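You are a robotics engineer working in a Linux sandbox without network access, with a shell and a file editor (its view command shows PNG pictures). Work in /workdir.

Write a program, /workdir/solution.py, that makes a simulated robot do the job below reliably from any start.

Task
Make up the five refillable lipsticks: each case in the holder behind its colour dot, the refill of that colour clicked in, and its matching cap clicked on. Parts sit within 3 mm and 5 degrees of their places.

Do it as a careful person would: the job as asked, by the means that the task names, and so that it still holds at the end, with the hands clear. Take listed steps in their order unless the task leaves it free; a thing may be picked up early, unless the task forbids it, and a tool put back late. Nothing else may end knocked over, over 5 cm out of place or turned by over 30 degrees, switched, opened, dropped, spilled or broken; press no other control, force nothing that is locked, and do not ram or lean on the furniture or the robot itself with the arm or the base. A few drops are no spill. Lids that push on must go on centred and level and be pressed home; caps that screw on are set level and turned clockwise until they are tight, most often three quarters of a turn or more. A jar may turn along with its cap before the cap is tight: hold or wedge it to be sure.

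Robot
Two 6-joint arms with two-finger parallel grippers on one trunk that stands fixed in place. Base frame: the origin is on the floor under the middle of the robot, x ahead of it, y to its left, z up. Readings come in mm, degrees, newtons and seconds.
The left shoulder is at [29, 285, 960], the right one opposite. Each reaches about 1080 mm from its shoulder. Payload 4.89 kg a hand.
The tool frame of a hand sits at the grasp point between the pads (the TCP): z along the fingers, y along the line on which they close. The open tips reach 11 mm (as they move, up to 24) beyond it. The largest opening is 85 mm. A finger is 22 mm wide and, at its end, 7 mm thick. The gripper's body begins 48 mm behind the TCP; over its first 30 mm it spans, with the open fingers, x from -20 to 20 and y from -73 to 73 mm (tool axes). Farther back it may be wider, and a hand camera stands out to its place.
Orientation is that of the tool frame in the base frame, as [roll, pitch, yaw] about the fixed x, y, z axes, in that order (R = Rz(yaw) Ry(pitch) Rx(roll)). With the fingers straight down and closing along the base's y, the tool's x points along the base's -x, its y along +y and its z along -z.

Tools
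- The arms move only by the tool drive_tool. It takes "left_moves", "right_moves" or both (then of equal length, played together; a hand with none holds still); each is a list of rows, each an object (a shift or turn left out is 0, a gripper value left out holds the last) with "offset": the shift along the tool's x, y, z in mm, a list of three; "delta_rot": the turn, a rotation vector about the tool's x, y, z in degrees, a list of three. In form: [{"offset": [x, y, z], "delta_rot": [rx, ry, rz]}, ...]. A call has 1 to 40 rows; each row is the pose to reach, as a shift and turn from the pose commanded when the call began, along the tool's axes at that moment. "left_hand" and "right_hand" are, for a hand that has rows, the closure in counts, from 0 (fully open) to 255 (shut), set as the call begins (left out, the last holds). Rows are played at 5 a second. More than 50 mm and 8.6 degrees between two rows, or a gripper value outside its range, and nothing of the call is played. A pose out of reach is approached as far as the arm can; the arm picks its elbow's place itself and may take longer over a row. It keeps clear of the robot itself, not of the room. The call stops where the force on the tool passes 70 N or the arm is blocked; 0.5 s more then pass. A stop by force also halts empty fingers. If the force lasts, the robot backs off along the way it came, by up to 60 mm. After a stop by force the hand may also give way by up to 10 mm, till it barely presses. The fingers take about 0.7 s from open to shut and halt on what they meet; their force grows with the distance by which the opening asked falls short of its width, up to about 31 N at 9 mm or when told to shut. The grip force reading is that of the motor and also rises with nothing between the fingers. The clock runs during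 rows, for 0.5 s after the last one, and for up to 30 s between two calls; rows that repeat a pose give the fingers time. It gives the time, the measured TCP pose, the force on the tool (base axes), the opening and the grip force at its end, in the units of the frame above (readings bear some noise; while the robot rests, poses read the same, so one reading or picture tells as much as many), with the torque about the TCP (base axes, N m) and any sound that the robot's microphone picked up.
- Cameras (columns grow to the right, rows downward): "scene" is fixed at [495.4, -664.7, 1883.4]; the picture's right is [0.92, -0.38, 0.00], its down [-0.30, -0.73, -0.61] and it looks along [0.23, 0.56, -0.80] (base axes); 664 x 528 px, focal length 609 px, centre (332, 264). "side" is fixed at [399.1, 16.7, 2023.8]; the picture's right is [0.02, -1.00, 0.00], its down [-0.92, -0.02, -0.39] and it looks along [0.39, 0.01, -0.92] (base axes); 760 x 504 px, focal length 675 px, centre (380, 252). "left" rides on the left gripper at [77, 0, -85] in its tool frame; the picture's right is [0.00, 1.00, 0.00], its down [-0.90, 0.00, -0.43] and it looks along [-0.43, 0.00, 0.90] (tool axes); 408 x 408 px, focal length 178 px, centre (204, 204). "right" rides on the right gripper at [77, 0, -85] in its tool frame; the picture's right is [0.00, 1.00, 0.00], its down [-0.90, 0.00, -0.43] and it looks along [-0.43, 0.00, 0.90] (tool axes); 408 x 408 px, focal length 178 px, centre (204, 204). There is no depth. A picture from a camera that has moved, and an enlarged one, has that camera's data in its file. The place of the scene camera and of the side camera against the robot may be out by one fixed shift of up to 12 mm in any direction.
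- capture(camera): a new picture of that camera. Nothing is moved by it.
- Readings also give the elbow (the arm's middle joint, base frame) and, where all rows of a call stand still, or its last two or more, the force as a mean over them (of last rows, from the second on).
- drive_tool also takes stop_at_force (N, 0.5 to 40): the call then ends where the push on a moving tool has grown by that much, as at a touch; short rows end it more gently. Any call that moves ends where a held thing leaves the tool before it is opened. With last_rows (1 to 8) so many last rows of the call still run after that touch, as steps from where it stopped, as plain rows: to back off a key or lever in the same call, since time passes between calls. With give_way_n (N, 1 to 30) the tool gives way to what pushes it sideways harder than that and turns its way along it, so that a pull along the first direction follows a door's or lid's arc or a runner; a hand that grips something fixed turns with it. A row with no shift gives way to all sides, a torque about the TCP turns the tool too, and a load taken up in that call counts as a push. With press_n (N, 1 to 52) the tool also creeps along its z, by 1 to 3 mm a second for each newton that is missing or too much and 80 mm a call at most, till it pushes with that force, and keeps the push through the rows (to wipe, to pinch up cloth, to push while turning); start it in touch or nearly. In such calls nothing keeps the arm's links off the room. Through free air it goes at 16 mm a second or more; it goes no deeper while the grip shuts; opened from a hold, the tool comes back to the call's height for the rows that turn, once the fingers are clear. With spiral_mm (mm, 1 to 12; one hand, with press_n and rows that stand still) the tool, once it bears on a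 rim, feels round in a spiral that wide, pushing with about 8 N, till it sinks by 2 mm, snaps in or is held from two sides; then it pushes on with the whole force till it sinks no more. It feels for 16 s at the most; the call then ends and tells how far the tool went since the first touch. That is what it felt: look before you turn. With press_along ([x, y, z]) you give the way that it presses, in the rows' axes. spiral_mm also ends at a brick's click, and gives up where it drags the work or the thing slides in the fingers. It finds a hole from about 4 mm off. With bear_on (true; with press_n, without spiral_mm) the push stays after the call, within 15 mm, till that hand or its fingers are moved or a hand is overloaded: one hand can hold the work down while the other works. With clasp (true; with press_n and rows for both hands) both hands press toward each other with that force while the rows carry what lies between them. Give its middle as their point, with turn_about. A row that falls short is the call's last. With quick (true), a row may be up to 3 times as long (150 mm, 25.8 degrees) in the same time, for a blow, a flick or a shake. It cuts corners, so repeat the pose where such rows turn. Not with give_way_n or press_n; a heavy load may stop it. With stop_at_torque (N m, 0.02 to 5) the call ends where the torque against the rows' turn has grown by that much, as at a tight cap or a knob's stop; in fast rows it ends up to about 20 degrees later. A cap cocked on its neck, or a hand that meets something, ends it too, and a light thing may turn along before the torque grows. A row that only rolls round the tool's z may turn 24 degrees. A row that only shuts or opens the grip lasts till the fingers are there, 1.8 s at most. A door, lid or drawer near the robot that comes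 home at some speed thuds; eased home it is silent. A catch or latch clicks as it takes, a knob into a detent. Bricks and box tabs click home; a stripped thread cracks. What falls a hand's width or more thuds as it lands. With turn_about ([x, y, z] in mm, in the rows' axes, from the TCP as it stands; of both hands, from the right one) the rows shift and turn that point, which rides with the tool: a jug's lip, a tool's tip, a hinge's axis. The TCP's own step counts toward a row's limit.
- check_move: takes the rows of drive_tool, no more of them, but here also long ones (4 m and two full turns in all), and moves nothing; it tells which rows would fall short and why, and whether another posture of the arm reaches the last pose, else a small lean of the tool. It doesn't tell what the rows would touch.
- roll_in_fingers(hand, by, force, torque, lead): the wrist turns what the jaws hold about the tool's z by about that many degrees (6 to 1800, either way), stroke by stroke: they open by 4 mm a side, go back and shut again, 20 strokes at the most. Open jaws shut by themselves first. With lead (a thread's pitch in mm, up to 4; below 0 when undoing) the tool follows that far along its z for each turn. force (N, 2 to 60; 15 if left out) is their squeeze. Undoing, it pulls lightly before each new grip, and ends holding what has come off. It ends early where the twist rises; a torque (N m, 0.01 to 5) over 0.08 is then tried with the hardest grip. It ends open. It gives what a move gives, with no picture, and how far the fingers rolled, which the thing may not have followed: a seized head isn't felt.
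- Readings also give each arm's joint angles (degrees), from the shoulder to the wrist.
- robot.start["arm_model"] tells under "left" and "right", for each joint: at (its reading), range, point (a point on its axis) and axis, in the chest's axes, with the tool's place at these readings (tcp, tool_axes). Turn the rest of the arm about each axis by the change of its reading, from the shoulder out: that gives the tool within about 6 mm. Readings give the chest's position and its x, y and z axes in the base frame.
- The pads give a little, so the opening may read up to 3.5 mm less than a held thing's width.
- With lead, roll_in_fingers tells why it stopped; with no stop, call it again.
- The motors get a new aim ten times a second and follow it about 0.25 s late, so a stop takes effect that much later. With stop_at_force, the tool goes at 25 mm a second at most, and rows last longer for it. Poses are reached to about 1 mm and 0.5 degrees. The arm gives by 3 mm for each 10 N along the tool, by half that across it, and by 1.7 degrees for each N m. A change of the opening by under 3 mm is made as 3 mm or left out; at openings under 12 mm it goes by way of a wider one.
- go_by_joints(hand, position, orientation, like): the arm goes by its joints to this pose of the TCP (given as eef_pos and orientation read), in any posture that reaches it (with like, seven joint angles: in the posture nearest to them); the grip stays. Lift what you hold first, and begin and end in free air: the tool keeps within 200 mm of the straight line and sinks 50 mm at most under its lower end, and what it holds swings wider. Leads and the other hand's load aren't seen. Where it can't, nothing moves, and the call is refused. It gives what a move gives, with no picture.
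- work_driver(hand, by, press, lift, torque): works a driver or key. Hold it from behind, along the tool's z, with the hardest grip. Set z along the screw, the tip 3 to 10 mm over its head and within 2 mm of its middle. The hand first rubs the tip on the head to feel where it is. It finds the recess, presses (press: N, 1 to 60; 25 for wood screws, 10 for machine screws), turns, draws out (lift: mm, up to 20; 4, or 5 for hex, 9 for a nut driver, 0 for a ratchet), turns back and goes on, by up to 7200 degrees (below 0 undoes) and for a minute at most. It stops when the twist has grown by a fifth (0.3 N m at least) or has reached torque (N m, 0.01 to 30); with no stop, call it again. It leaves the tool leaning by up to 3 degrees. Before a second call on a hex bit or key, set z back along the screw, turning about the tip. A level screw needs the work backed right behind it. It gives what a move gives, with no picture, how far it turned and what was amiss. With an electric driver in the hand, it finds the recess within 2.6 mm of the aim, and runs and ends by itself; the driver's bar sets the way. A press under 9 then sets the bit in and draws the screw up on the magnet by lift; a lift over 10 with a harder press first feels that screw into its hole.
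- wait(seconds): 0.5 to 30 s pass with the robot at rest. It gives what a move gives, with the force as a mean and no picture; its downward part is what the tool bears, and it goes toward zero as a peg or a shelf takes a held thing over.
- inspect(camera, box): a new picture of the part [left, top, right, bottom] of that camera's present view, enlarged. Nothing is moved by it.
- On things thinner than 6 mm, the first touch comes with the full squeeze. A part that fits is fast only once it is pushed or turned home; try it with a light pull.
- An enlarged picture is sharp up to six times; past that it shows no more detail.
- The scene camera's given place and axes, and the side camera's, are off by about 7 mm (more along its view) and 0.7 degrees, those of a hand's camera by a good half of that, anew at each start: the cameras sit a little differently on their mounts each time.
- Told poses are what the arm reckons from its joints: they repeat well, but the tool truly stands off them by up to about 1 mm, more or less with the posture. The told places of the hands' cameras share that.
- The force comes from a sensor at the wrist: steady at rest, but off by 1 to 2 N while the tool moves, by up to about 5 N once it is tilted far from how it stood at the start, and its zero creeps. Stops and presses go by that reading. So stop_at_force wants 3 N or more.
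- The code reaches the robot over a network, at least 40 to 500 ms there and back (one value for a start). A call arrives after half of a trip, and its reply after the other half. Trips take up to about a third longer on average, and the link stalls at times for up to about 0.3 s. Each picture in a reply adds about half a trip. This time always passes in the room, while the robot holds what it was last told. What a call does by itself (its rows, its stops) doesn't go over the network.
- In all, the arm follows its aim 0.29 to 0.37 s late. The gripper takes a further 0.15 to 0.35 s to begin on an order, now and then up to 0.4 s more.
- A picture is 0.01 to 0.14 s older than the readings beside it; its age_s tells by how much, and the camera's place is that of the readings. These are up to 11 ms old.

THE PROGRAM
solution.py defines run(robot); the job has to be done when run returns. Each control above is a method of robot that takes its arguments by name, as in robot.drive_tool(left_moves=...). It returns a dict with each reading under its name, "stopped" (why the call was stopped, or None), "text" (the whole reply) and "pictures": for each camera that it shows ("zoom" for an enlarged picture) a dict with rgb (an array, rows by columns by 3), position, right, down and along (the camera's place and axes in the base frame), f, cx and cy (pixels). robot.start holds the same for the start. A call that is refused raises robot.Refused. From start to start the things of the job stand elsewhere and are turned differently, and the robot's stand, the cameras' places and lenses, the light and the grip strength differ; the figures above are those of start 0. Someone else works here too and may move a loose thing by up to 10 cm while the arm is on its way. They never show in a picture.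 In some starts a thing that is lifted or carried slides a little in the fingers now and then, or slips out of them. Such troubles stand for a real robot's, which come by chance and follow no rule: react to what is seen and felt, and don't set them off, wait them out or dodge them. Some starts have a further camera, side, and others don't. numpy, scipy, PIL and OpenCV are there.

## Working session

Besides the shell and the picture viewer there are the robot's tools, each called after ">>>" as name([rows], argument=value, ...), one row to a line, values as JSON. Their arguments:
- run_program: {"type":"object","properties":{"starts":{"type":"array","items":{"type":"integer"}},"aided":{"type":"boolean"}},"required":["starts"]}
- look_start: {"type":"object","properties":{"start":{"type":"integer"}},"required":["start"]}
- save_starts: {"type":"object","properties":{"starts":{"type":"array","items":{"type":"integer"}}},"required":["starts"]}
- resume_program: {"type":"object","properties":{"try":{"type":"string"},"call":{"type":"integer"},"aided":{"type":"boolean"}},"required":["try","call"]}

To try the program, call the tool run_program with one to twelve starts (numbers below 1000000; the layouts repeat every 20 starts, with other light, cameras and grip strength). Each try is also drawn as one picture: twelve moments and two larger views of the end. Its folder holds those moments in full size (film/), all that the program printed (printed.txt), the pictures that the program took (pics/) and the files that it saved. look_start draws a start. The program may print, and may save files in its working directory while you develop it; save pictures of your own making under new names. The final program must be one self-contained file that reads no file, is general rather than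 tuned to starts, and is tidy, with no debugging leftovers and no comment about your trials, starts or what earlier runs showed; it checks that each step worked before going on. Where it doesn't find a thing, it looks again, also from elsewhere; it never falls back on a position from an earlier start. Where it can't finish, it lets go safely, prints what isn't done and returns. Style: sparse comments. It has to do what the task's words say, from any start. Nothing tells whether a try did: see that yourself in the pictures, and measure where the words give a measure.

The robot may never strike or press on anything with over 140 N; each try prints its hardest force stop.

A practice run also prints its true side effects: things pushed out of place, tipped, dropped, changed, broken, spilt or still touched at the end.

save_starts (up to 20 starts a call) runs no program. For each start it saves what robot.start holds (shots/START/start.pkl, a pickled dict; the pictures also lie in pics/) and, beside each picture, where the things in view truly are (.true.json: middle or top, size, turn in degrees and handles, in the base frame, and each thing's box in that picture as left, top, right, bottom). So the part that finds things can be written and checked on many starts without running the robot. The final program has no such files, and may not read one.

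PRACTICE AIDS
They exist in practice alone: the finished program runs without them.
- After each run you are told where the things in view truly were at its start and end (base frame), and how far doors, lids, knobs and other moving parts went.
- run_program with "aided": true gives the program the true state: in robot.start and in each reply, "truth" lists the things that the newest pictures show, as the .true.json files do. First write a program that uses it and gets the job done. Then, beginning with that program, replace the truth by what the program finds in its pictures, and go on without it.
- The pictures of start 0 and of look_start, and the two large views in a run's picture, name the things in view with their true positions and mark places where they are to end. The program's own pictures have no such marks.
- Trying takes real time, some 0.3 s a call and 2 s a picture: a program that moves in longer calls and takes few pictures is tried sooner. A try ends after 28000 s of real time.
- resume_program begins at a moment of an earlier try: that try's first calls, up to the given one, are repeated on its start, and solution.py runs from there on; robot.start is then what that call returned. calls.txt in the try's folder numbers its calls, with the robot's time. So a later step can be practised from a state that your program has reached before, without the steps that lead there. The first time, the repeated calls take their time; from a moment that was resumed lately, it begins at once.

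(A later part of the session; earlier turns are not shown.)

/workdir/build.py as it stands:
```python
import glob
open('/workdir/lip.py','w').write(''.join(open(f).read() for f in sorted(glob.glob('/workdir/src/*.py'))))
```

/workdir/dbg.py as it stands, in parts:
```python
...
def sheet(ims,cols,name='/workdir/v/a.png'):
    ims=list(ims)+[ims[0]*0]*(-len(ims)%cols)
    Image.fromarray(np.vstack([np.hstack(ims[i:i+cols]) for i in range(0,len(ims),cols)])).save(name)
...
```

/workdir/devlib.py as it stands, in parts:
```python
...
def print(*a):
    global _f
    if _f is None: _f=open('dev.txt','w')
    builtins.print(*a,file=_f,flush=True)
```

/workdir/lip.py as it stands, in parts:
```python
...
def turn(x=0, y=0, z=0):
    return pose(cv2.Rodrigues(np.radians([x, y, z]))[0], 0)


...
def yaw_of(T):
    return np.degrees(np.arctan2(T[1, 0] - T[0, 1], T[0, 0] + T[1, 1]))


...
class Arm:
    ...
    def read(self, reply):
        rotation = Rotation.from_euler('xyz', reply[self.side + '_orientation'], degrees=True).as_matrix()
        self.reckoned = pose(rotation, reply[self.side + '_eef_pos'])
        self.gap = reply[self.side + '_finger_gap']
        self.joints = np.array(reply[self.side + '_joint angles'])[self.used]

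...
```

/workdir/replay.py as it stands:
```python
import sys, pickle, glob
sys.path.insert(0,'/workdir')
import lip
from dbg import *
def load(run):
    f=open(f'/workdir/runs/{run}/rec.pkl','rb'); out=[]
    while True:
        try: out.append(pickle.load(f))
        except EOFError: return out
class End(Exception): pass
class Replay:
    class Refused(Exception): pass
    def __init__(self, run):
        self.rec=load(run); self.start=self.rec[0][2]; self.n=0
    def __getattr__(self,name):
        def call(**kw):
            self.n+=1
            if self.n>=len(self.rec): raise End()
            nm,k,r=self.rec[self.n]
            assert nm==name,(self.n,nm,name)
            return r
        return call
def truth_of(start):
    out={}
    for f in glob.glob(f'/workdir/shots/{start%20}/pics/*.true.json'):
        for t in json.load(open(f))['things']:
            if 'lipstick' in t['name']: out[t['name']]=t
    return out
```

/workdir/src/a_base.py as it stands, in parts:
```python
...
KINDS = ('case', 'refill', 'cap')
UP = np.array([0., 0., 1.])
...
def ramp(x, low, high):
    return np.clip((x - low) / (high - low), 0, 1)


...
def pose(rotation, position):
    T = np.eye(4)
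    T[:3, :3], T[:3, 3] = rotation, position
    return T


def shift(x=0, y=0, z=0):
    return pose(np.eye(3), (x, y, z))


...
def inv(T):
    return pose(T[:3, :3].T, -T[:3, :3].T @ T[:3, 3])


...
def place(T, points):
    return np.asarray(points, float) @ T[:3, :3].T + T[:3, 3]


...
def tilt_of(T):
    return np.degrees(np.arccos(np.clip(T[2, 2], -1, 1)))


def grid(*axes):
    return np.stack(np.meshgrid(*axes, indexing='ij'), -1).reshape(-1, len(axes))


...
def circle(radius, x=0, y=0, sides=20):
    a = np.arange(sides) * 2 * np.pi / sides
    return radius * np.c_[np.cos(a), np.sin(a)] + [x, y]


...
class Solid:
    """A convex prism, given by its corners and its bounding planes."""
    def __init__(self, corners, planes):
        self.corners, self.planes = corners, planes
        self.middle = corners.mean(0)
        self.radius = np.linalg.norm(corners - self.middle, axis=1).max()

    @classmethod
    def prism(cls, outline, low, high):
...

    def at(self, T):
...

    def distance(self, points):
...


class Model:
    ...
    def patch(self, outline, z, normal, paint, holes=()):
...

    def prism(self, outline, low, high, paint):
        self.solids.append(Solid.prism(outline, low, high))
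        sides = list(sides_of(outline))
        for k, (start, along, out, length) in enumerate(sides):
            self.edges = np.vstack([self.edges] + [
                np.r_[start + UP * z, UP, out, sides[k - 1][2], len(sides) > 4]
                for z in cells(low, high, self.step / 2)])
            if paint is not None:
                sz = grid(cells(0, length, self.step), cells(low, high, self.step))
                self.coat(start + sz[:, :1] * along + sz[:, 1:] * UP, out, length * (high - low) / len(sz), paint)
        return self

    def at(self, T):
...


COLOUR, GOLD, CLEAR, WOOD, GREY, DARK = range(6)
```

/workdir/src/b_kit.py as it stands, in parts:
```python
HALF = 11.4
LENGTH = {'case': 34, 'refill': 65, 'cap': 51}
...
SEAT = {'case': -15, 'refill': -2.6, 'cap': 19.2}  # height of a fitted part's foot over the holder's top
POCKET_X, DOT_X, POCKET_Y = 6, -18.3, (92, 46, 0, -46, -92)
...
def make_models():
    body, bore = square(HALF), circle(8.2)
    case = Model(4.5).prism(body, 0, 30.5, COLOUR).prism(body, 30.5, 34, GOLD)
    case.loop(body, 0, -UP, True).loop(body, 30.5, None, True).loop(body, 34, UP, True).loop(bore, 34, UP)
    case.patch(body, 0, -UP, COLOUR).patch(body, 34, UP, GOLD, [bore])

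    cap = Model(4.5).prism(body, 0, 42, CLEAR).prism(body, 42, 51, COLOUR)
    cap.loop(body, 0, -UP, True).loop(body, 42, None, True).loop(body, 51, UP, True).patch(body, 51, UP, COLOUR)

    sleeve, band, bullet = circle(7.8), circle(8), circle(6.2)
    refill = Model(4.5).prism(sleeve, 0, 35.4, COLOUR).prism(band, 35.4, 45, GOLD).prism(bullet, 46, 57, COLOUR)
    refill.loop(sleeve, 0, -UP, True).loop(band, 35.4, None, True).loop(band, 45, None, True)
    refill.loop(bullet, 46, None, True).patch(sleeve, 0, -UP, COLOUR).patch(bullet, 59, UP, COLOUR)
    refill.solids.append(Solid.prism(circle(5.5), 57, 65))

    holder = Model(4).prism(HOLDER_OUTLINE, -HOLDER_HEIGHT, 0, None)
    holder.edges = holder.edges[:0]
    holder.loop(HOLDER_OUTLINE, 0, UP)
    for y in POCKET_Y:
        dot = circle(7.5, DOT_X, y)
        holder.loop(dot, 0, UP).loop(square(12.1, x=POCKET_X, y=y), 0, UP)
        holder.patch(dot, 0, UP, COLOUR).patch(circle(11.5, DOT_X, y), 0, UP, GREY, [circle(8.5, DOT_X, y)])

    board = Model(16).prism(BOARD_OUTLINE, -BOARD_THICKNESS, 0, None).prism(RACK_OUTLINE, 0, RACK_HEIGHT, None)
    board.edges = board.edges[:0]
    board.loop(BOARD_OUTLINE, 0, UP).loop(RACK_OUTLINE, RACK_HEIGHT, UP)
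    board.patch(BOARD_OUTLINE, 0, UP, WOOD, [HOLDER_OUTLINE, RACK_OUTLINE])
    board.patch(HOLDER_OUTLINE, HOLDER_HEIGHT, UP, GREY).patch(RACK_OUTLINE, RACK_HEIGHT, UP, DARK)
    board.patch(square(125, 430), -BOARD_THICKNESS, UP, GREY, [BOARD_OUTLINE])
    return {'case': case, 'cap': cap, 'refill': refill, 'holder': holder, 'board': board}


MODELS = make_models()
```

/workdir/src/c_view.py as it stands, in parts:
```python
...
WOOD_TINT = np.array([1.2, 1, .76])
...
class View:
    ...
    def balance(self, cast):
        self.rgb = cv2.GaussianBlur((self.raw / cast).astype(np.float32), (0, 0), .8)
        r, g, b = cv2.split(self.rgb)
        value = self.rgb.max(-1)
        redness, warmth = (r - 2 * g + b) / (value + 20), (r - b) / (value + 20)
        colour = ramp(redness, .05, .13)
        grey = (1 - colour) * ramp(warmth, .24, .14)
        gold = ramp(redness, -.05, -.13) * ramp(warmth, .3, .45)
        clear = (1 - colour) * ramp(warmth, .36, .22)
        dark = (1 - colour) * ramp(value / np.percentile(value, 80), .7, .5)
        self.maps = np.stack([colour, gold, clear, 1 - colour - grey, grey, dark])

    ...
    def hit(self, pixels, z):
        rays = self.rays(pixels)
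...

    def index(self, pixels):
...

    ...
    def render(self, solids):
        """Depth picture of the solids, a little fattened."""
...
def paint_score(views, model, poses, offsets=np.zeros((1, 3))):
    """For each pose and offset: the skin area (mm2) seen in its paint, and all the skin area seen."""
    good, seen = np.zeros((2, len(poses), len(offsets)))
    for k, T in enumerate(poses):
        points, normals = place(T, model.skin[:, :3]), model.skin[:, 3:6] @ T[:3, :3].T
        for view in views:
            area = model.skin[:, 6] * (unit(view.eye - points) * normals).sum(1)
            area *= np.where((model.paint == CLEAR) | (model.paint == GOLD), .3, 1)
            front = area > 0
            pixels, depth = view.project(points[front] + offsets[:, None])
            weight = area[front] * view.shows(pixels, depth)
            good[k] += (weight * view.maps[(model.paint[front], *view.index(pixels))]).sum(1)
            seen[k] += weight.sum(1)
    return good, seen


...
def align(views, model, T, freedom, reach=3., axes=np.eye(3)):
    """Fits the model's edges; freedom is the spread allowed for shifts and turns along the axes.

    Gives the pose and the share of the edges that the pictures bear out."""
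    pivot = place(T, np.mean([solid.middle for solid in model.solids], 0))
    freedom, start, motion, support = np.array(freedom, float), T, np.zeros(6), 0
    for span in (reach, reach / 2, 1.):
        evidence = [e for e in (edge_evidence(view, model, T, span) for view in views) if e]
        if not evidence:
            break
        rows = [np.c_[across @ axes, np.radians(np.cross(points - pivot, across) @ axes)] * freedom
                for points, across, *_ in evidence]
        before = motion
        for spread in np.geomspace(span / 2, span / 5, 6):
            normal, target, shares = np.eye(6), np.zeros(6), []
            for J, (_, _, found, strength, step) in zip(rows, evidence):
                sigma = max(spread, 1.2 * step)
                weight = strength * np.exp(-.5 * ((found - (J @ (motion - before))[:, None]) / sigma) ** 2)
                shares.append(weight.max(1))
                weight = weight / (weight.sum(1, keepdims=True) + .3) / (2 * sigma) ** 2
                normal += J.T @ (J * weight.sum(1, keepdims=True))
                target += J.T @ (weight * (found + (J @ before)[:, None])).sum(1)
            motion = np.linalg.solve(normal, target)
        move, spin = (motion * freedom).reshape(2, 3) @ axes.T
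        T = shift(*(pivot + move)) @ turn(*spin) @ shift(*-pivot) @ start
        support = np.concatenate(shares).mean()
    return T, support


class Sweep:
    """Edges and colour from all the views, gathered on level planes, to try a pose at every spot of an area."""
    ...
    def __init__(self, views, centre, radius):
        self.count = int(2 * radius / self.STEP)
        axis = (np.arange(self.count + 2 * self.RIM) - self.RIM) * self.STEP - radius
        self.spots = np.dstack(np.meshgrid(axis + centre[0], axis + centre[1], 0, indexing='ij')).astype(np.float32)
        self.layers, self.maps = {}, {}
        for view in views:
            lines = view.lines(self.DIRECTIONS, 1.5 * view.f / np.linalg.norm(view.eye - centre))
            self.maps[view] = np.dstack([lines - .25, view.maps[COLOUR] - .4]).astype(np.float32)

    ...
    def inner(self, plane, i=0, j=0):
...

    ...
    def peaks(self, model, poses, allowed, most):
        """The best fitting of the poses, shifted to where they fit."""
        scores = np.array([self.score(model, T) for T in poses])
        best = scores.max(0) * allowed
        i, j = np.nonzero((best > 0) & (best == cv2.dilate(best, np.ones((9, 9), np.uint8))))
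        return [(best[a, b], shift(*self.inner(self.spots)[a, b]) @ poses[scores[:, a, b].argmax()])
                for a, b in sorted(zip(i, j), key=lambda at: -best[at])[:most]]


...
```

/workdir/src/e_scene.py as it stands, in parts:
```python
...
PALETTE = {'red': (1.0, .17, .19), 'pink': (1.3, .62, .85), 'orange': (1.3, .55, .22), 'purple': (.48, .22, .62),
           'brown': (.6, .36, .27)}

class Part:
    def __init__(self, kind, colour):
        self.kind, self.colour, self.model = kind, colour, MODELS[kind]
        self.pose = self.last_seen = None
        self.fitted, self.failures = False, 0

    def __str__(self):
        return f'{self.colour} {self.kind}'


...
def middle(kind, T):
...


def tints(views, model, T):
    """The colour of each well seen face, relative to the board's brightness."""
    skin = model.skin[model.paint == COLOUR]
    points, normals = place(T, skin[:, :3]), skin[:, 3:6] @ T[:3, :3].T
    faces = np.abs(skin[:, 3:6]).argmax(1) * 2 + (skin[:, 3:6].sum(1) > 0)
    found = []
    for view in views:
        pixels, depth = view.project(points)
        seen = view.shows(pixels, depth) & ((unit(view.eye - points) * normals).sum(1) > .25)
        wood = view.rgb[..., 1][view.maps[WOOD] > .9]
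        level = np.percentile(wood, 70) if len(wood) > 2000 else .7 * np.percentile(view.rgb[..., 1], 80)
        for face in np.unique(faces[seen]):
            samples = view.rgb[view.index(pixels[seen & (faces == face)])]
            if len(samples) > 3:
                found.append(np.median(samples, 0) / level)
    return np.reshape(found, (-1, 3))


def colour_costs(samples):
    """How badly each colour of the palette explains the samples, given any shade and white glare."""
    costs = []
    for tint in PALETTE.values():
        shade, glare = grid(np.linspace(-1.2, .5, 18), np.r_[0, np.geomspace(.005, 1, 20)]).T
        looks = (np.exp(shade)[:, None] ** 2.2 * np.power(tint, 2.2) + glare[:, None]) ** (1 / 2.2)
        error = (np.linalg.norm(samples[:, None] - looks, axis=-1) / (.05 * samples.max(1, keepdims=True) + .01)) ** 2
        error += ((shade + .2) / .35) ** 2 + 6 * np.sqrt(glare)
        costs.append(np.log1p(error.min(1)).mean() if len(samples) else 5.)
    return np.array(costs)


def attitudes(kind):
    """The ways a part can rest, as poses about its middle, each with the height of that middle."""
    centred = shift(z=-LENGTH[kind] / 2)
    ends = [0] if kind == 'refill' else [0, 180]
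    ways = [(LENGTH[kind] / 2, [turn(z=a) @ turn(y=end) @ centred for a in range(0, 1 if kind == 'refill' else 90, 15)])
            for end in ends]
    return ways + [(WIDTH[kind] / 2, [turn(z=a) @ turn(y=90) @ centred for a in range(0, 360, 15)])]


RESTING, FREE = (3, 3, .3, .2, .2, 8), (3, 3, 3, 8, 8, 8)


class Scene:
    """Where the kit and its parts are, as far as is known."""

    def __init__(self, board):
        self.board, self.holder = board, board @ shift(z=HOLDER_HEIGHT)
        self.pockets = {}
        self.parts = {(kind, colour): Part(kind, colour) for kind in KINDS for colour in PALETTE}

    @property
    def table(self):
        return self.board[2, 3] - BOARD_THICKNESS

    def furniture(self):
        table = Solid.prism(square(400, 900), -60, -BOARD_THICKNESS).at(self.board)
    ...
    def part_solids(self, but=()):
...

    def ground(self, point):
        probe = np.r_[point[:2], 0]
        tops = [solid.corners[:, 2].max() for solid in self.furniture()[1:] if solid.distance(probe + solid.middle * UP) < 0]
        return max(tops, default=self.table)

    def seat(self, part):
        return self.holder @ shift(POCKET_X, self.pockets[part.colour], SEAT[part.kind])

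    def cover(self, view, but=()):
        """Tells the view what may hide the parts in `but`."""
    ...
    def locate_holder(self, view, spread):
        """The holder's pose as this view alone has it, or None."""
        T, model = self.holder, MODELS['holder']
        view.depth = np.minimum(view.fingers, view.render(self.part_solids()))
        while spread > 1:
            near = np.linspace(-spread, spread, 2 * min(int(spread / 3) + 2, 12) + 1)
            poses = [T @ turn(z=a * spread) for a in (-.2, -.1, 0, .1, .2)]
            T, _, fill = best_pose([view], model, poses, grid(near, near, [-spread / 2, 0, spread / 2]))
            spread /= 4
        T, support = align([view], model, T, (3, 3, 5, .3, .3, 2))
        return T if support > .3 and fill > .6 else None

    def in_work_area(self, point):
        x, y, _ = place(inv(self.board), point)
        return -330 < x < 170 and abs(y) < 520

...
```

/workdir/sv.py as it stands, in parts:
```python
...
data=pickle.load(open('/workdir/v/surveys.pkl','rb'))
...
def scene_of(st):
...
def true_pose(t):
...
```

View /workdir/v/b.png

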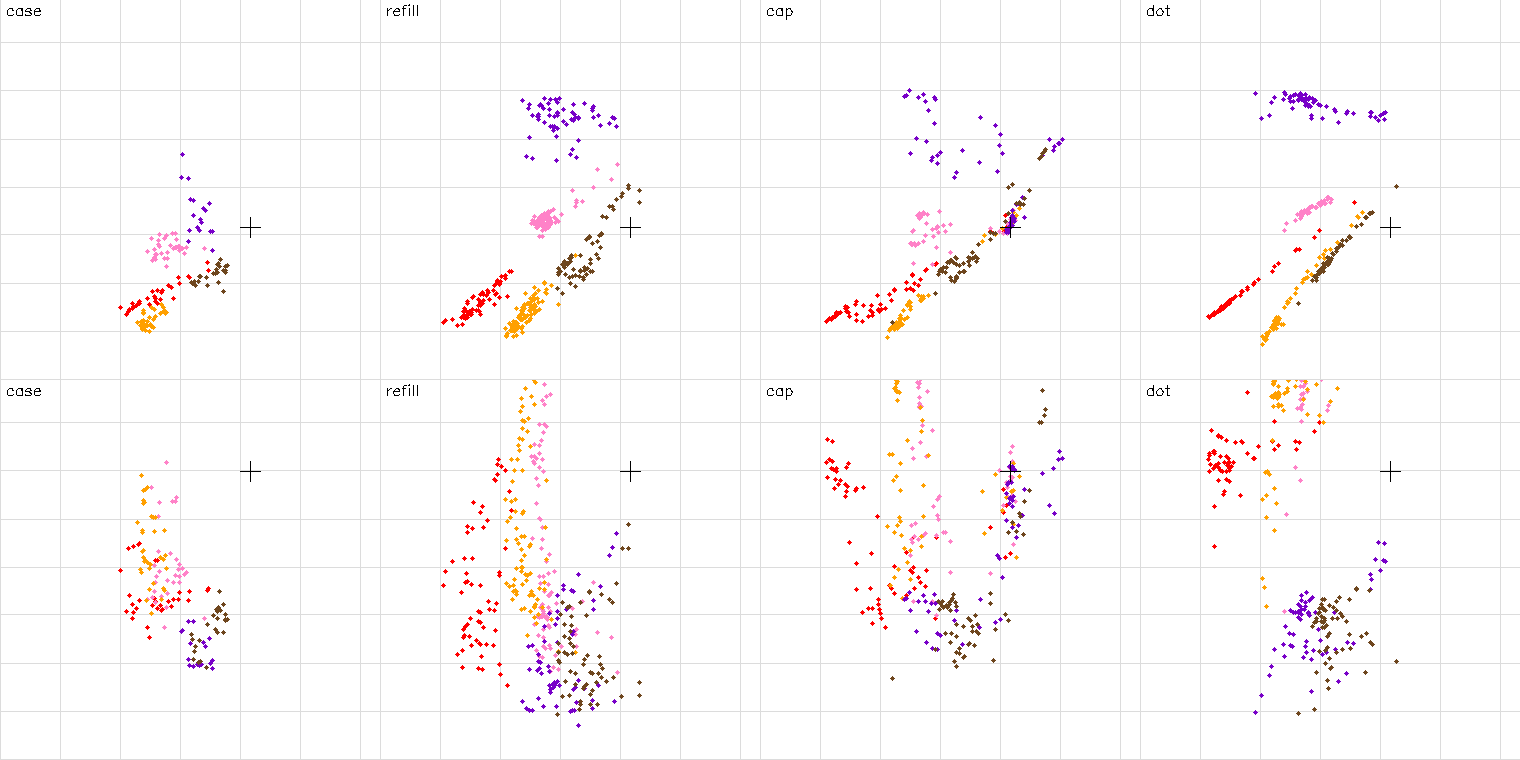

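```bash
cd /workdir && python3 - <<'E'
s=open('src/b_kit.py').read()
s=s.replace("COLOUR, GOLD, CLEAR, WOOD, GREY, DARK = range(6)","COLOUR, WOOD, GREY, DARK = range(4)")
s=s.replace("prism(body, 30.5, 34, GOLD)","prism(body, 30.5, 34)").replace(".patch(body, 34, UP, GOLD, [bore])","")
s=s.replace("prism(body, 0, 42, CLEAR)","prism(body, 0, 42)").replace("prism(band, 35.4, 45, GOLD)","prism(band, 35.4, 45)")
s=s.replace(", 0, None)",", 0)").replace("RACK_HEIGHT, None)","RACK_HEIGHT)")
open('src/b_kit.py','w').write(s)
s=open('src/a_base.py').read()
s=s.replace("def prism(self, outline, low, high, paint):","def prism(self, outline, low, high, paint=None):")
s=s.replace("""        self.middle = corners.mean(0)
        self.radius = np.linalg.norm(corners - self.middle, axis=1).max()
""","""        self.middle, self.low, self.high = corners.mean(0), corners.min(0), corners.max(0)
""")
open('src/a_base.py','w').write(s)
s=open('src/c_view.py').read()
s=s.replace("""        colour = ramp(redness, .05, .13)
""","""        colour = np.maximum(ramp(redness, .04, .11), ramp(warmth, .34, .42) * ramp(redness, -.03, .01))
""")
s=s.replace("""        gold = ramp(redness, -.05, -.13) * ramp(warmth, .3, .45)
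        clear = (1 - colour) * ramp(warmth, .36, .22)
""","")
s=s.replace("[colour, gold, clear, 1 - colour","[colour, 1 - colour")
s=s.replace("""            area *= np.where((model.paint == CLEAR) | (model.paint == GOLD), .3, 1)
""","")
s=s.replace("view.maps[COLOUR] - .4]","view.maps[COLOUR] - .25]")
s=s.replace("Gives the pose and the share of the edges that the pictures bear out.","Gives the pose and, for each visible bit of edge, how well the pictures bear it out.")
s=s.replace("T, np.zeros(6), 0\n","T, np.zeros(6), np.zeros(1)\n").replace("np.concatenate(shares).mean()","np.concatenate(shares)")
open('src/c_view.py','w').write(s)

s=open('src/e_scene.py').read()
a=s.index('PALETTE'); b=s.index('class Part')
s=s[:a]+"""PALETTE = {'red': (1.25, .28, .32), 'pink': (1.55, .78, 1.03), 'orange': (1.55, .64, .26), 'purple': (.62, .3, .73),
           'brown': (.62, .36, .25)}


"""+s[b:]
a=s.index('def colour_costs'); b=s.index('def attitudes')
s=s[:a]+'''def colour_costs(samples):
    """How badly each colour of the palette explains the samples, given any shade and a mirrored lamp or board."""
    shade, glare, wood = grid(np.linspace(-1.6, .4, 21), np.r_[0, np.geomspace(.004, 1, 18)], [0, 1]).T[..., None]
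    oddness = ((np.maximum(shade, 0) / .2) ** 2 + (shade / .8) ** 2 + 5 * np.sqrt(glare))[:, 0]
    costs = []
    for tint in PALETTE.values():
        looks = ((np.exp(shade) * tint) ** 2.2 + glare * WOOD_TINT ** (2.2 * wood)) ** (1 / 2.2)
        error = np.linalg.norm(samples[:, None] - looks, axis=-1) / (.04 * samples.max(1, keepdims=True) + .01)
        costs.append(np.log1p((error ** 2 + oddness).min(1)).mean() if len(samples) else 3.)
    return np.array(costs)


'''+s[b:]
s=s.replace("range(0, 360, 15)","range(0, 360, 10)").replace("1 if kind == 'refill' else 90, 15)","1 if kind == 'refill' else 90, 10)")
s=s.replace("support > .3 and fill","support.mean() > .3 and fill")
a=s.index('    def ground'); b=s.index('    def seat')
s=s[:a]+'''    def ground(self, points):
        top = self.table
        for solid in self.furniture()[1:]:
            over = solid.distance(points * [1, 1, 0] + solid.middle * UP) < 0
            top = np.where(over, np.maximum(top, solid.high[2]), top)
        return top

'''+s[b:]
a=s.index('    def in_work_area')
s=s[:a]+'''    def guesses(self, views, centre, radius, kinds):
        """Resting poses that may fit what the views show near the centre."""
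        sweep = Sweep(views, centre, radius)
        spots = sweep.inner(sweep.spots)
        ground = self.ground(spots)
        x, y, _ = np.moveaxis(place(inv(self.board), spots), -1, 0)
        within = (x < 170) & (np.linalg.norm((spots - centre)[..., :2], axis=-1) < 1.2 * radius)
        for kind in kinds:
            for (height, poses), floor in product(attitudes(kind), np.unique(ground)):
                feet = [floor]
                if height > HALF + 1 and floor > self.board[2, 3] + 1:
                    feet.append(self.holder[2, 3] + SEAT['case'] if floor > self.holder[2, 3] - 1 else self.board[2, 3])
                for foot in feet:
                    placed = [shift(z=foot + height) @ T for T in poses]
                    for T in sweep.peaks(MODELS[kind], placed, within & (ground == floor), 8):
                        yield kind, T

    def detect(self, views, centre, radius):
        """Finds the loose parts near the centre; gives (kind, pose, colour costs) for each."""
        dots = [Solid.prism(circle(8, DOT_X, y), -1, .5).at(self.holder) for y in POCKET_Y]
        for view in views:
            self.cover(view)
            view.depth[np.isfinite(view.render(dots + self.part_solids()))] = 0
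        kinds = [kind for kind in KINDS if any(self.parts[kind, colour].pose is None for colour in PALETTE)]
        queue = [(*judge(views, kind, T), kind) for kind, T in self.guesses(views, centre, radius, kinds)]
        found = []
        while queue:
            queue.sort(key=lambda guess: guess[0])
            _, T, kind = queue.pop()
            merit, T = judge(views, kind, T)
            if merit < LEAST_MERIT or any(overlap(kind, T, *other[:2]) for other in found):
                continue
            if queue and merit < .9 * queue[-1][0]:
                queue.append((merit, T, kind))
                continue
            found.append((kind, T, colour_costs(tints(views, MODELS[kind], T)), merit))
            for view in views:
                view.depth[np.isfinite(view.render(MODELS[kind].at(T)))] = 0
        return found
'''
s=s.replace('''RESTING, FREE = (3, 3, .3, .2, .2, 8), (3, 3, 3, 8, 8, 8)
''','''RESTING, FREE = (3, 3, .3, .2, .2, 8), (3, 3, 3, 8, 8, 8)
LEAST_MERIT = 0


def judge(views, kind, T, reach=3.):
    """Fits a resting part to the views; gives the weight of the evidence for it, per view, and its pose."""
    T, support = align(views, MODELS[kind], T, RESTING, reach)
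    good, seen = np.ravel(paint_score(views, MODELS[kind], [T]))
    edges, paint = (support - .35).sum(), (good - .3 * seen) / 15
    return min(edges + paint, 3 * edges, good / 3) / len(views), T


def overlap(kind, T, other_kind, U):
    core = place(T, np.linspace(4, LENGTH[kind] - 4, 8)[:, None] * UP)
    return min(solid.distance(core).min() for solid in MODELS[other_kind].at(U)) < 3
''')
open('src/e_scene.py','w').write(s)
s=open('src/c_view.py').read()
s=s.replace("return [(best[a, b], shift(*self.inner(self.spots)[a, b]) @ poses[scores[:, a, b].argmax()])","return [shift(*self.inner(self.spots)[a, b]) @ poses[scores[:, a, b].argmax()]")
open('src/c_view.py','w').write(s)
E
python3 build.py; cat > t1.py <<'E'
from sv import *
for st in map(int,sys.argv[1:]) if sys.argv[1:] else data:
    s,G=scene_of(st); tr=[(t['name'],*true_pose(t)) for t in truth_of(st).values() if t['name'].split()[-1] in KINDS]
    t0=time.time(); hit=set(); line=''
    for g,y in ((0,-265),(1,265)):
        for kind,T,costs,merit in s.detect(G[g],place(s.board,(0,y,20)),170):
            m=[n for n,k,U in tr if k==kind and np.linalg.norm(middle(k,U)-middle(k,T))<4 and abs(tilt_of(U)-tilt_of(T))<10]
            if m:
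                hit.add(m[0]); c=list(PALETTE).index(m[0].split()[0]); margin=np.delete(costs,c).min()-costs[c]
                line+=f" {m[0][:3]}{kind[:3]}{'L' if tilt_of(T)>45 else ''} {merit:.0f}/{margin:.1f}"
            else: line+=f' [FALSE {kind} {middle(kind,T).round()} t{tilt_of(T):.0f} {merit:.0f}]'
    print(st,round(time.time()-t0),'MISSED',[n for n,*_ in tr if n not in hit],line)
E
python3 t1.py
```

```text
10 5 MISSED ['orange lipstick case']  oraref 39/1.0 pinref 38/1.3 redref 31/0.7 purref 30/1.9 broref 22/0.3 [FALSE cap [ 736. -212.  770.] t90 0] [FALSE cap [ 687. -438.  784.] t0 0] redcap 72/0.0 brocap 68/-0.6 purcap 67/0.6 redcas 60/-0.7 pincas 55/-0.6 [FALSE case [817. 264. 785.] t180 55] purcas 48/-0.7 brocas 46/-0.3 pincapL 36/0.6 oracapL 32/0.8
120 5 MISSED []  oraref 42/1.2 pinref 41/1.2 redref 34/0.8 purref 33/1.5 broref 28/0.3 [FALSE cap [ 679. -188.  770.] t90 0] [FALSE cap [ 636. -386.  784.] t0 0] [FALSE cap [ 697. -161.  784.] t0 0] oracap 62/1.0 pincas 58/0.2 pincap 57/1.1 redcap 56/-0.0 oracas 55/1.2 purcas 49/-0.1 brocap 47/-0.3 purcapL 48/0.6 redcas 44/-0.5 brocas 39/-0.3 [FALSE cap [647.  76. 784.] t0 0]
123 5 MISSED []  pinref 39/0.9 oraref 40/1.0 redref 33/0.9 purref 33/1.8 broref 26/0.2 [FALSE cap [ 666. -173.  770.] t90 0] [FALSE cap [ 698. -157.  770.] t90 0] redcap 73/0.0 oracap 71/1.0 pincap 70/0.7 pincas 60/-0.3 oracas 54/1.3 brocap 54/-0.2 purcas 52/-0.5 redcas 48/-0.2 brocas 47/-0.1 purcapL 41/0.3
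126 5 MISSED ['orange lipstick case']  oraref 40/1.2 pinref 41/1.3 redref 33/1.3 purref 32/1.9 broref 26/0.4 [FALSE cap [ 638. -269.  771.] t90 0] oracap 61/0.9 pincas 58/0.0 redcap 57/-0.0 pincap 53/0.9 [FALSE case [767. 464. 786.] t180 50] purcas 47/-0.8 brocap 40/-0.1 redcas 39/-0.7 brocas 34/-0.2 purcapL 25/0.7 [FALSE cap [698. 185. 785.] t0 0]
129 5 MISSED []  oraref 39/1.2 pinref 37/1.0 redref 33/1.0 purref 29/1.8 broref 24/0.2 [FALSE cap [ 718. -174.  771.] t90 0] [FALSE cap [ 749. -166.  771.] t90 0] oracap 66/1.0 redcap 65/0.1 pincas 58/0.1 oracas 56/1.2 purcas 55/-0.4 pincapL 54/0.5 redcas 52/-0.4 brocap 48/-0.4 brocas 41/-0.3 purcapL 35/0.9 [FALSE cap [692.  78. 785.] t0 0]
134 5 MISSED []  oraref 43/1.3 pinref 40/1.3 redref 36/1.0 purref 31/1.8 broref 27/0.2 [FALSE cap [ 717. -223.  771.] t90 0] [FALSE cap [ 748. -220.  771.] t90 0] oracap 73/1.4 redcap 69/0.3 brocap 66/-0.2 purcap 65/0.8 pincas 61/-0.5 oracas 61/1.2 redcas 55/-0.7 purcas 53/-0.8 brocas 45/-0.3 pincapL 30/0.9
135 5 MISSED ['orange lipstick case']  oraref 46/1.2 pinref 43/0.9 redref 38/1.0 purref 36/2.2 broref 26/0.4 [FALSE cap [ 666. -125.  770.] t90 0] [FALSE cap [ 695. -109.  784.] t0 0] pincap 66/0.7 pincas 58/-0.3 [FALSE case [766. 364. 785.] t180 57] oracapL 57/1.1 brocap 52/-0.3 purcas 50/-0.8 redcas 47/-0.5 redcapL 46/-0.4 brocas 41/-0.2 purcapL 42/0.1
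137 5 MISSED []  oraref 43/1.3 pinref 39/1.1 redref 34/1.1 purref 33/1.9 broref 26/0.4 [FALSE cap [ 687. -270.  773.] t90 0] redcap 68/-0.0 oracap 67/1.0 pincas 70/0.1 pincap 61/0.9 purcap 60/0.9 oracas 58/1.2 purcas 53/-0.4 redcas 52/-0.6 brocas 47/-0.1 brocapL 27/-0.4
139 5 MISSED []  pinref 39/0.9 oraref 38/0.9 redref 29/1.1 purref 29/1.6 broref 24/0.3 [FALSE cap [ 537. -259.  786.] t180 0] redcap 82/-0.2 oracap 80/1.0 purcapL 73/0.1 pincas 67/-0.7 purcas 59/-1.2 oracas 60/1.2 brocap 60/-0.2 redcas 59/-0.4 brocas 51/-0.1 pincapL 50/0.1 [FALSE cap [599. 184. 772.] t90 0]
```

```bash
cd /workdir && python3 - <<'E'
s=open('src/e_scene.py').read()
s=s.replace("""                found.append(np.median(samples, 0) / level)
    return np.reshape(found, (-1, 3))""","""                found.append(np.r_[np.median(samples, 0) / level, normals[seen & (faces == face), 2].mean()])
    return np.reshape(found, (-1, 4))""")
s=s.replace("samples[:, None] - looks, axis=-1) / (.04 * samples.max","samples[:, None, :3] - looks, axis=-1) / (.04 * samples[:, :3].max")
s=s.replace("""    good, seen = np.ravel(paint_score(views, MODELS[kind], [T]))""","""    good, seen = np.ravel(paint_score(views, MODELS[kind], [T]))""")
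open('src/e_scene.py','w').write(s)
E
python3 build.py; cat > t2.py <<'E'
from sv import *
S=[]
for st in data:
    s,G=scene_of(st); tr=[(t['name'],*true_pose(t)) for t in truth_of(st).values() if t['name'].split()[-1] in KINDS]
    for g,y in ((0,-265),(1,265)):
        found=s.detect(G[g],place(s.board,(0,y,20)),170); ps=[]
        for kind,T,costs,merit in found:
            m=[n for n,k,U in tr if k==kind and np.linalg.norm(middle(k,U)-middle(k,T))<4 and abs(tilt_of(U)-tilt_of(T))<10]
            if m: p=s.parts[kind,m[0].split()[0]]; p.pose=T; ps.append(p)
            elif merit>10:
                for v in G[g]: s.cover(v)
                U=shift(*middle(kind,T))@turn(z=yaw_of(T@turn(x=180)))@shift(z=-17)
                for X in (T,U):
                    X,sup=align(G[g],MODELS[kind],X,RESTING); print(st,tilt_of(X),len(sup),sup.mean(),np.ravel(paint_score(G[g],MODELS[kind],[X])))
        for p in ps:
            for v in G[g]: s.cover(v,[p])
            S.append((st,p.kind,p.colour,tints(G[g],p.model,p.pose)))
    for c,d in zip(PALETTE,data[st]['dots']): S.append((st,'dot',c,np.c_[d,np.ones(len(d))]))
pickle.dump(S,open('v/tints.pkl','wb'))
E
python3 t2.py; python3 - <<'E'
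from sv import *
S=pickle.load(open('v/tints.pkl','rb'))
from scipy.optimize import nnls
for k in KINDS+('dot',):
  for up in (0,1):
    for c in PALETTE:
        x=np.vstack([s[3] for s in S if s[1]==k and s[2]==c]); x=x[(x[:,3]>.5)==up]
        if len(x): print(k,up,c,len(x),'r',np.percentile(x[:,0],[10,50,90]),'g/r',np.percentile(x[:,1]/x[:,0],[10,50,90]),'b/r',np.percentile(x[:,2]/x[:,0],[10,50,90]))
E
```

```text
10 179.8232263553405 327 0.6893284778183262 [1528.26 2397.58]
10 0.07599212817634125 389 0.6469920872412941 [1054.53 1069.43]
126 179.84985909848186 312 0.6566525957714625 [1566.96 2410.85]
126 0.07630341684065566 372 0.6035198745243229 [1099.23 1112.28]
135 179.86163265046213 307 0.7297034958538591 [1551.91 2402.83]
135 0.08432892777459043 369 0.674750562426575 [1061.18 1090.19]
case 0 red 32 r [1.12 1.33 1.68] g/r [0.43 0.51 0.62] b/r [0.29 0.33 0.42]
case 0 pink 34 r [1.24 1.45 2.1 ] g/r [0.51 0.56 0.61] b/r [0.5  0.54 0.59]
case 0 orange 24 r [1.46 1.73 2.23] g/r [0.47 0.49 0.54] b/r [0.21 0.24 0.28]
case 0 purple 18 r [0.71 0.83 1.14] g/r [0.62 0.66 0.7 ] b/r [0.6  0.67 0.84]
case 0 brown 26 r [0.82 1.08 1.34] g/r [0.65 0.72 0.75] b/r [0.4  0.44 0.48]
refill 0 red 36 r [0.74 0.98 1.28] g/r [0.3  0.32 0.37] b/r [0.26 0.29 0.33]
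refill 0 pink 63 r [0.85 1.13 1.52] g/r [0.52 0.55 0.62] b/r [0.62 0.66 0.7 ]
refill 0 orange 63 r [1.1  1.39 1.75] g/r [0.45 0.49 0.53] b/r [0.2  0.27 0.32]
refill 0 purple 36 r [0.39 0.53 0.64] g/r [0.51 0.58 0.65] b/r [0.94 1.08 1.14]
refill 0 brown 36 r [0.45 0.6  0.72] g/r [0.63 0.7  0.8 ] b/r [0.41 0.48 0.62]
refill 1 red 27 r [1.31 1.82 2.13] g/r [0.27 0.38 0.42] b/r [0.28 0.36 0.43]
refill 1 pink 27 r [2.1  2.42 2.77] g/r [0.52 0.54 0.55] b/r [0.64 0.66 0.69]
refill 1 orange 27 r [2.15 2.52 2.8 ] g/r [0.45 0.47 0.52] b/r [0.23 0.28 0.34]
refill 1 purple 27 r [0.88 1.08 1.36] g/r [0.53 0.6  0.74] b/r [1.07 1.09 1.14]
refill 1 brown 27 r [0.87 1.1  1.41] g/r [0.6  0.64 0.8 ] b/r [0.45 0.5  0.76]
cap 0 red 35 r [1.11 1.36 1.71] g/r [0.35 0.42 0.55] b/r [0.26 0.34 0.43]
cap 0 pink 30 r [1.42 1.85 2.38] g/r [0.51 0.58 0.62] b/r [0.52 0.58 0.63]
cap 0 orange 32 r [1.44 1.83 2.48] g/r [0.44 0.48 0.54] b/r [0.21 0.25 0.34]
cap 0 purple 31 r [0.73 0.99 1.23] g/r [0.56 0.66 0.8 ] b/r [0.65 0.91 1.  ]
cap 0 brown 33 r [0.79 0.99 1.19] g/r [0.63 0.68 0.78] b/r [0.41 0.48 0.61]
cap 1 red 27 r [2.12 2.3  2.48] g/r [0.23 0.26 0.3 ] b/r [0.24 0.27 0.3 ]
cap 1 pink 27 r [2.72 2.98 3.22] g/r [0.53 0.54 0.55] b/r [0.68 0.68 0.69]
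cap 1 orange 27 r [2.74 3.1  3.35] g/r [0.45 0.46 0.5 ] b/r [0.22 0.23 0.32]
cap 1 purple 27 r [1.16 1.25 1.35] g/r [0.5  0.55 0.6 ] b/r [1.11 1.14 1.18]
cap 1 brown 27 r [1.21 1.34 2.68] g/r [0.61 0.64 0.94] b/r [0.45 0.49 0.94]
dot 1 red 59 r [1.16 1.25 1.35] g/r [0.24 0.29 0.47] b/r [0.27 0.31 0.49]
dot 1 pink 63 r [1.46 1.61 1.72] g/r [0.53 0.55 0.62] b/r [0.68 0.7  0.74]
dot 1 orange 63 r [1.09 1.52 1.67] g/r [0.42 0.46 0.62] b/r [0.18 0.24 0.53]
dot 1 purple 63 r [0.39 0.6  0.76] g/r [0.48 0.55 0.77] b/r [1.09 1.16 1.18]
dot 1 brown 60 r [0.37 0.57 0.66] g/r [0.59 0.63 0.74] b/r [0.43 0.49 0.65]
```

```bash
cd /workdir && grep -n "self.maps = " -B8 src/c_view.py | head -30; python3 - <<'E'
from sv import *
ims=[]
for st in (120,126,137):
    s,G=scene_of(st)
    for v in G[1][:2]:
        ims+= [v.raw,(np.dstack([v.maps[COLOUR],v.maps[WOOD]*.6,v.maps[GREY]*.5])*255).astype(np.uint8)]
sheet(ims,4)
E
```

```text
36-    def balance(self, cast):
37-        self.rgb = cv2.GaussianBlur((self.raw / cast).astype(np.float32), (0, 0), .8)
38-        r, g, b = cv2.split(self.rgb)
39-        value = self.rgb.max(-1)
40-        redness, warmth = (r - 2 * g + b) / (value + 20), (r - b) / (value + 20)
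41-        colour = np.maximum(ramp(redness, .04, .11), ramp(warmth, .34, .42) * ramp(redness, -.03, .01))
42-        grey = (1 - colour) * ramp(warmth, .24, .14)
43-        dark = (1 - colour) * ramp(value / np.percentile(value, 80), .7, .5)
44:        self.maps = np.stack([colour, 1 - colour - grey, grey, dark])
--
183-
184-    STEP, RIM = 2, 18
185-    DIRECTIONS = np.vstack([np.c_[circle(1, sides=16)[:8], np.zeros(8)], UP])
186-
187-    def __init__(self, views, centre, radius):
188-        self.count = int(2 * radius / self.STEP)
189-        axis = (np.arange(self.count + 2 * self.RIM) - self.RIM) * self.STEP - radius
190-        self.spots = np.dstack(np.meshgrid(axis + centre[0], axis + centre[1], 0, indexing='ij')).astype(np.float32)
191:        self.layers, self.maps = {}, {}Traceback (most recent call last):
  File "<stdin>", line 6, in <module>
IndexError: index 4 is out of bounds for axis 0 with size 4
```

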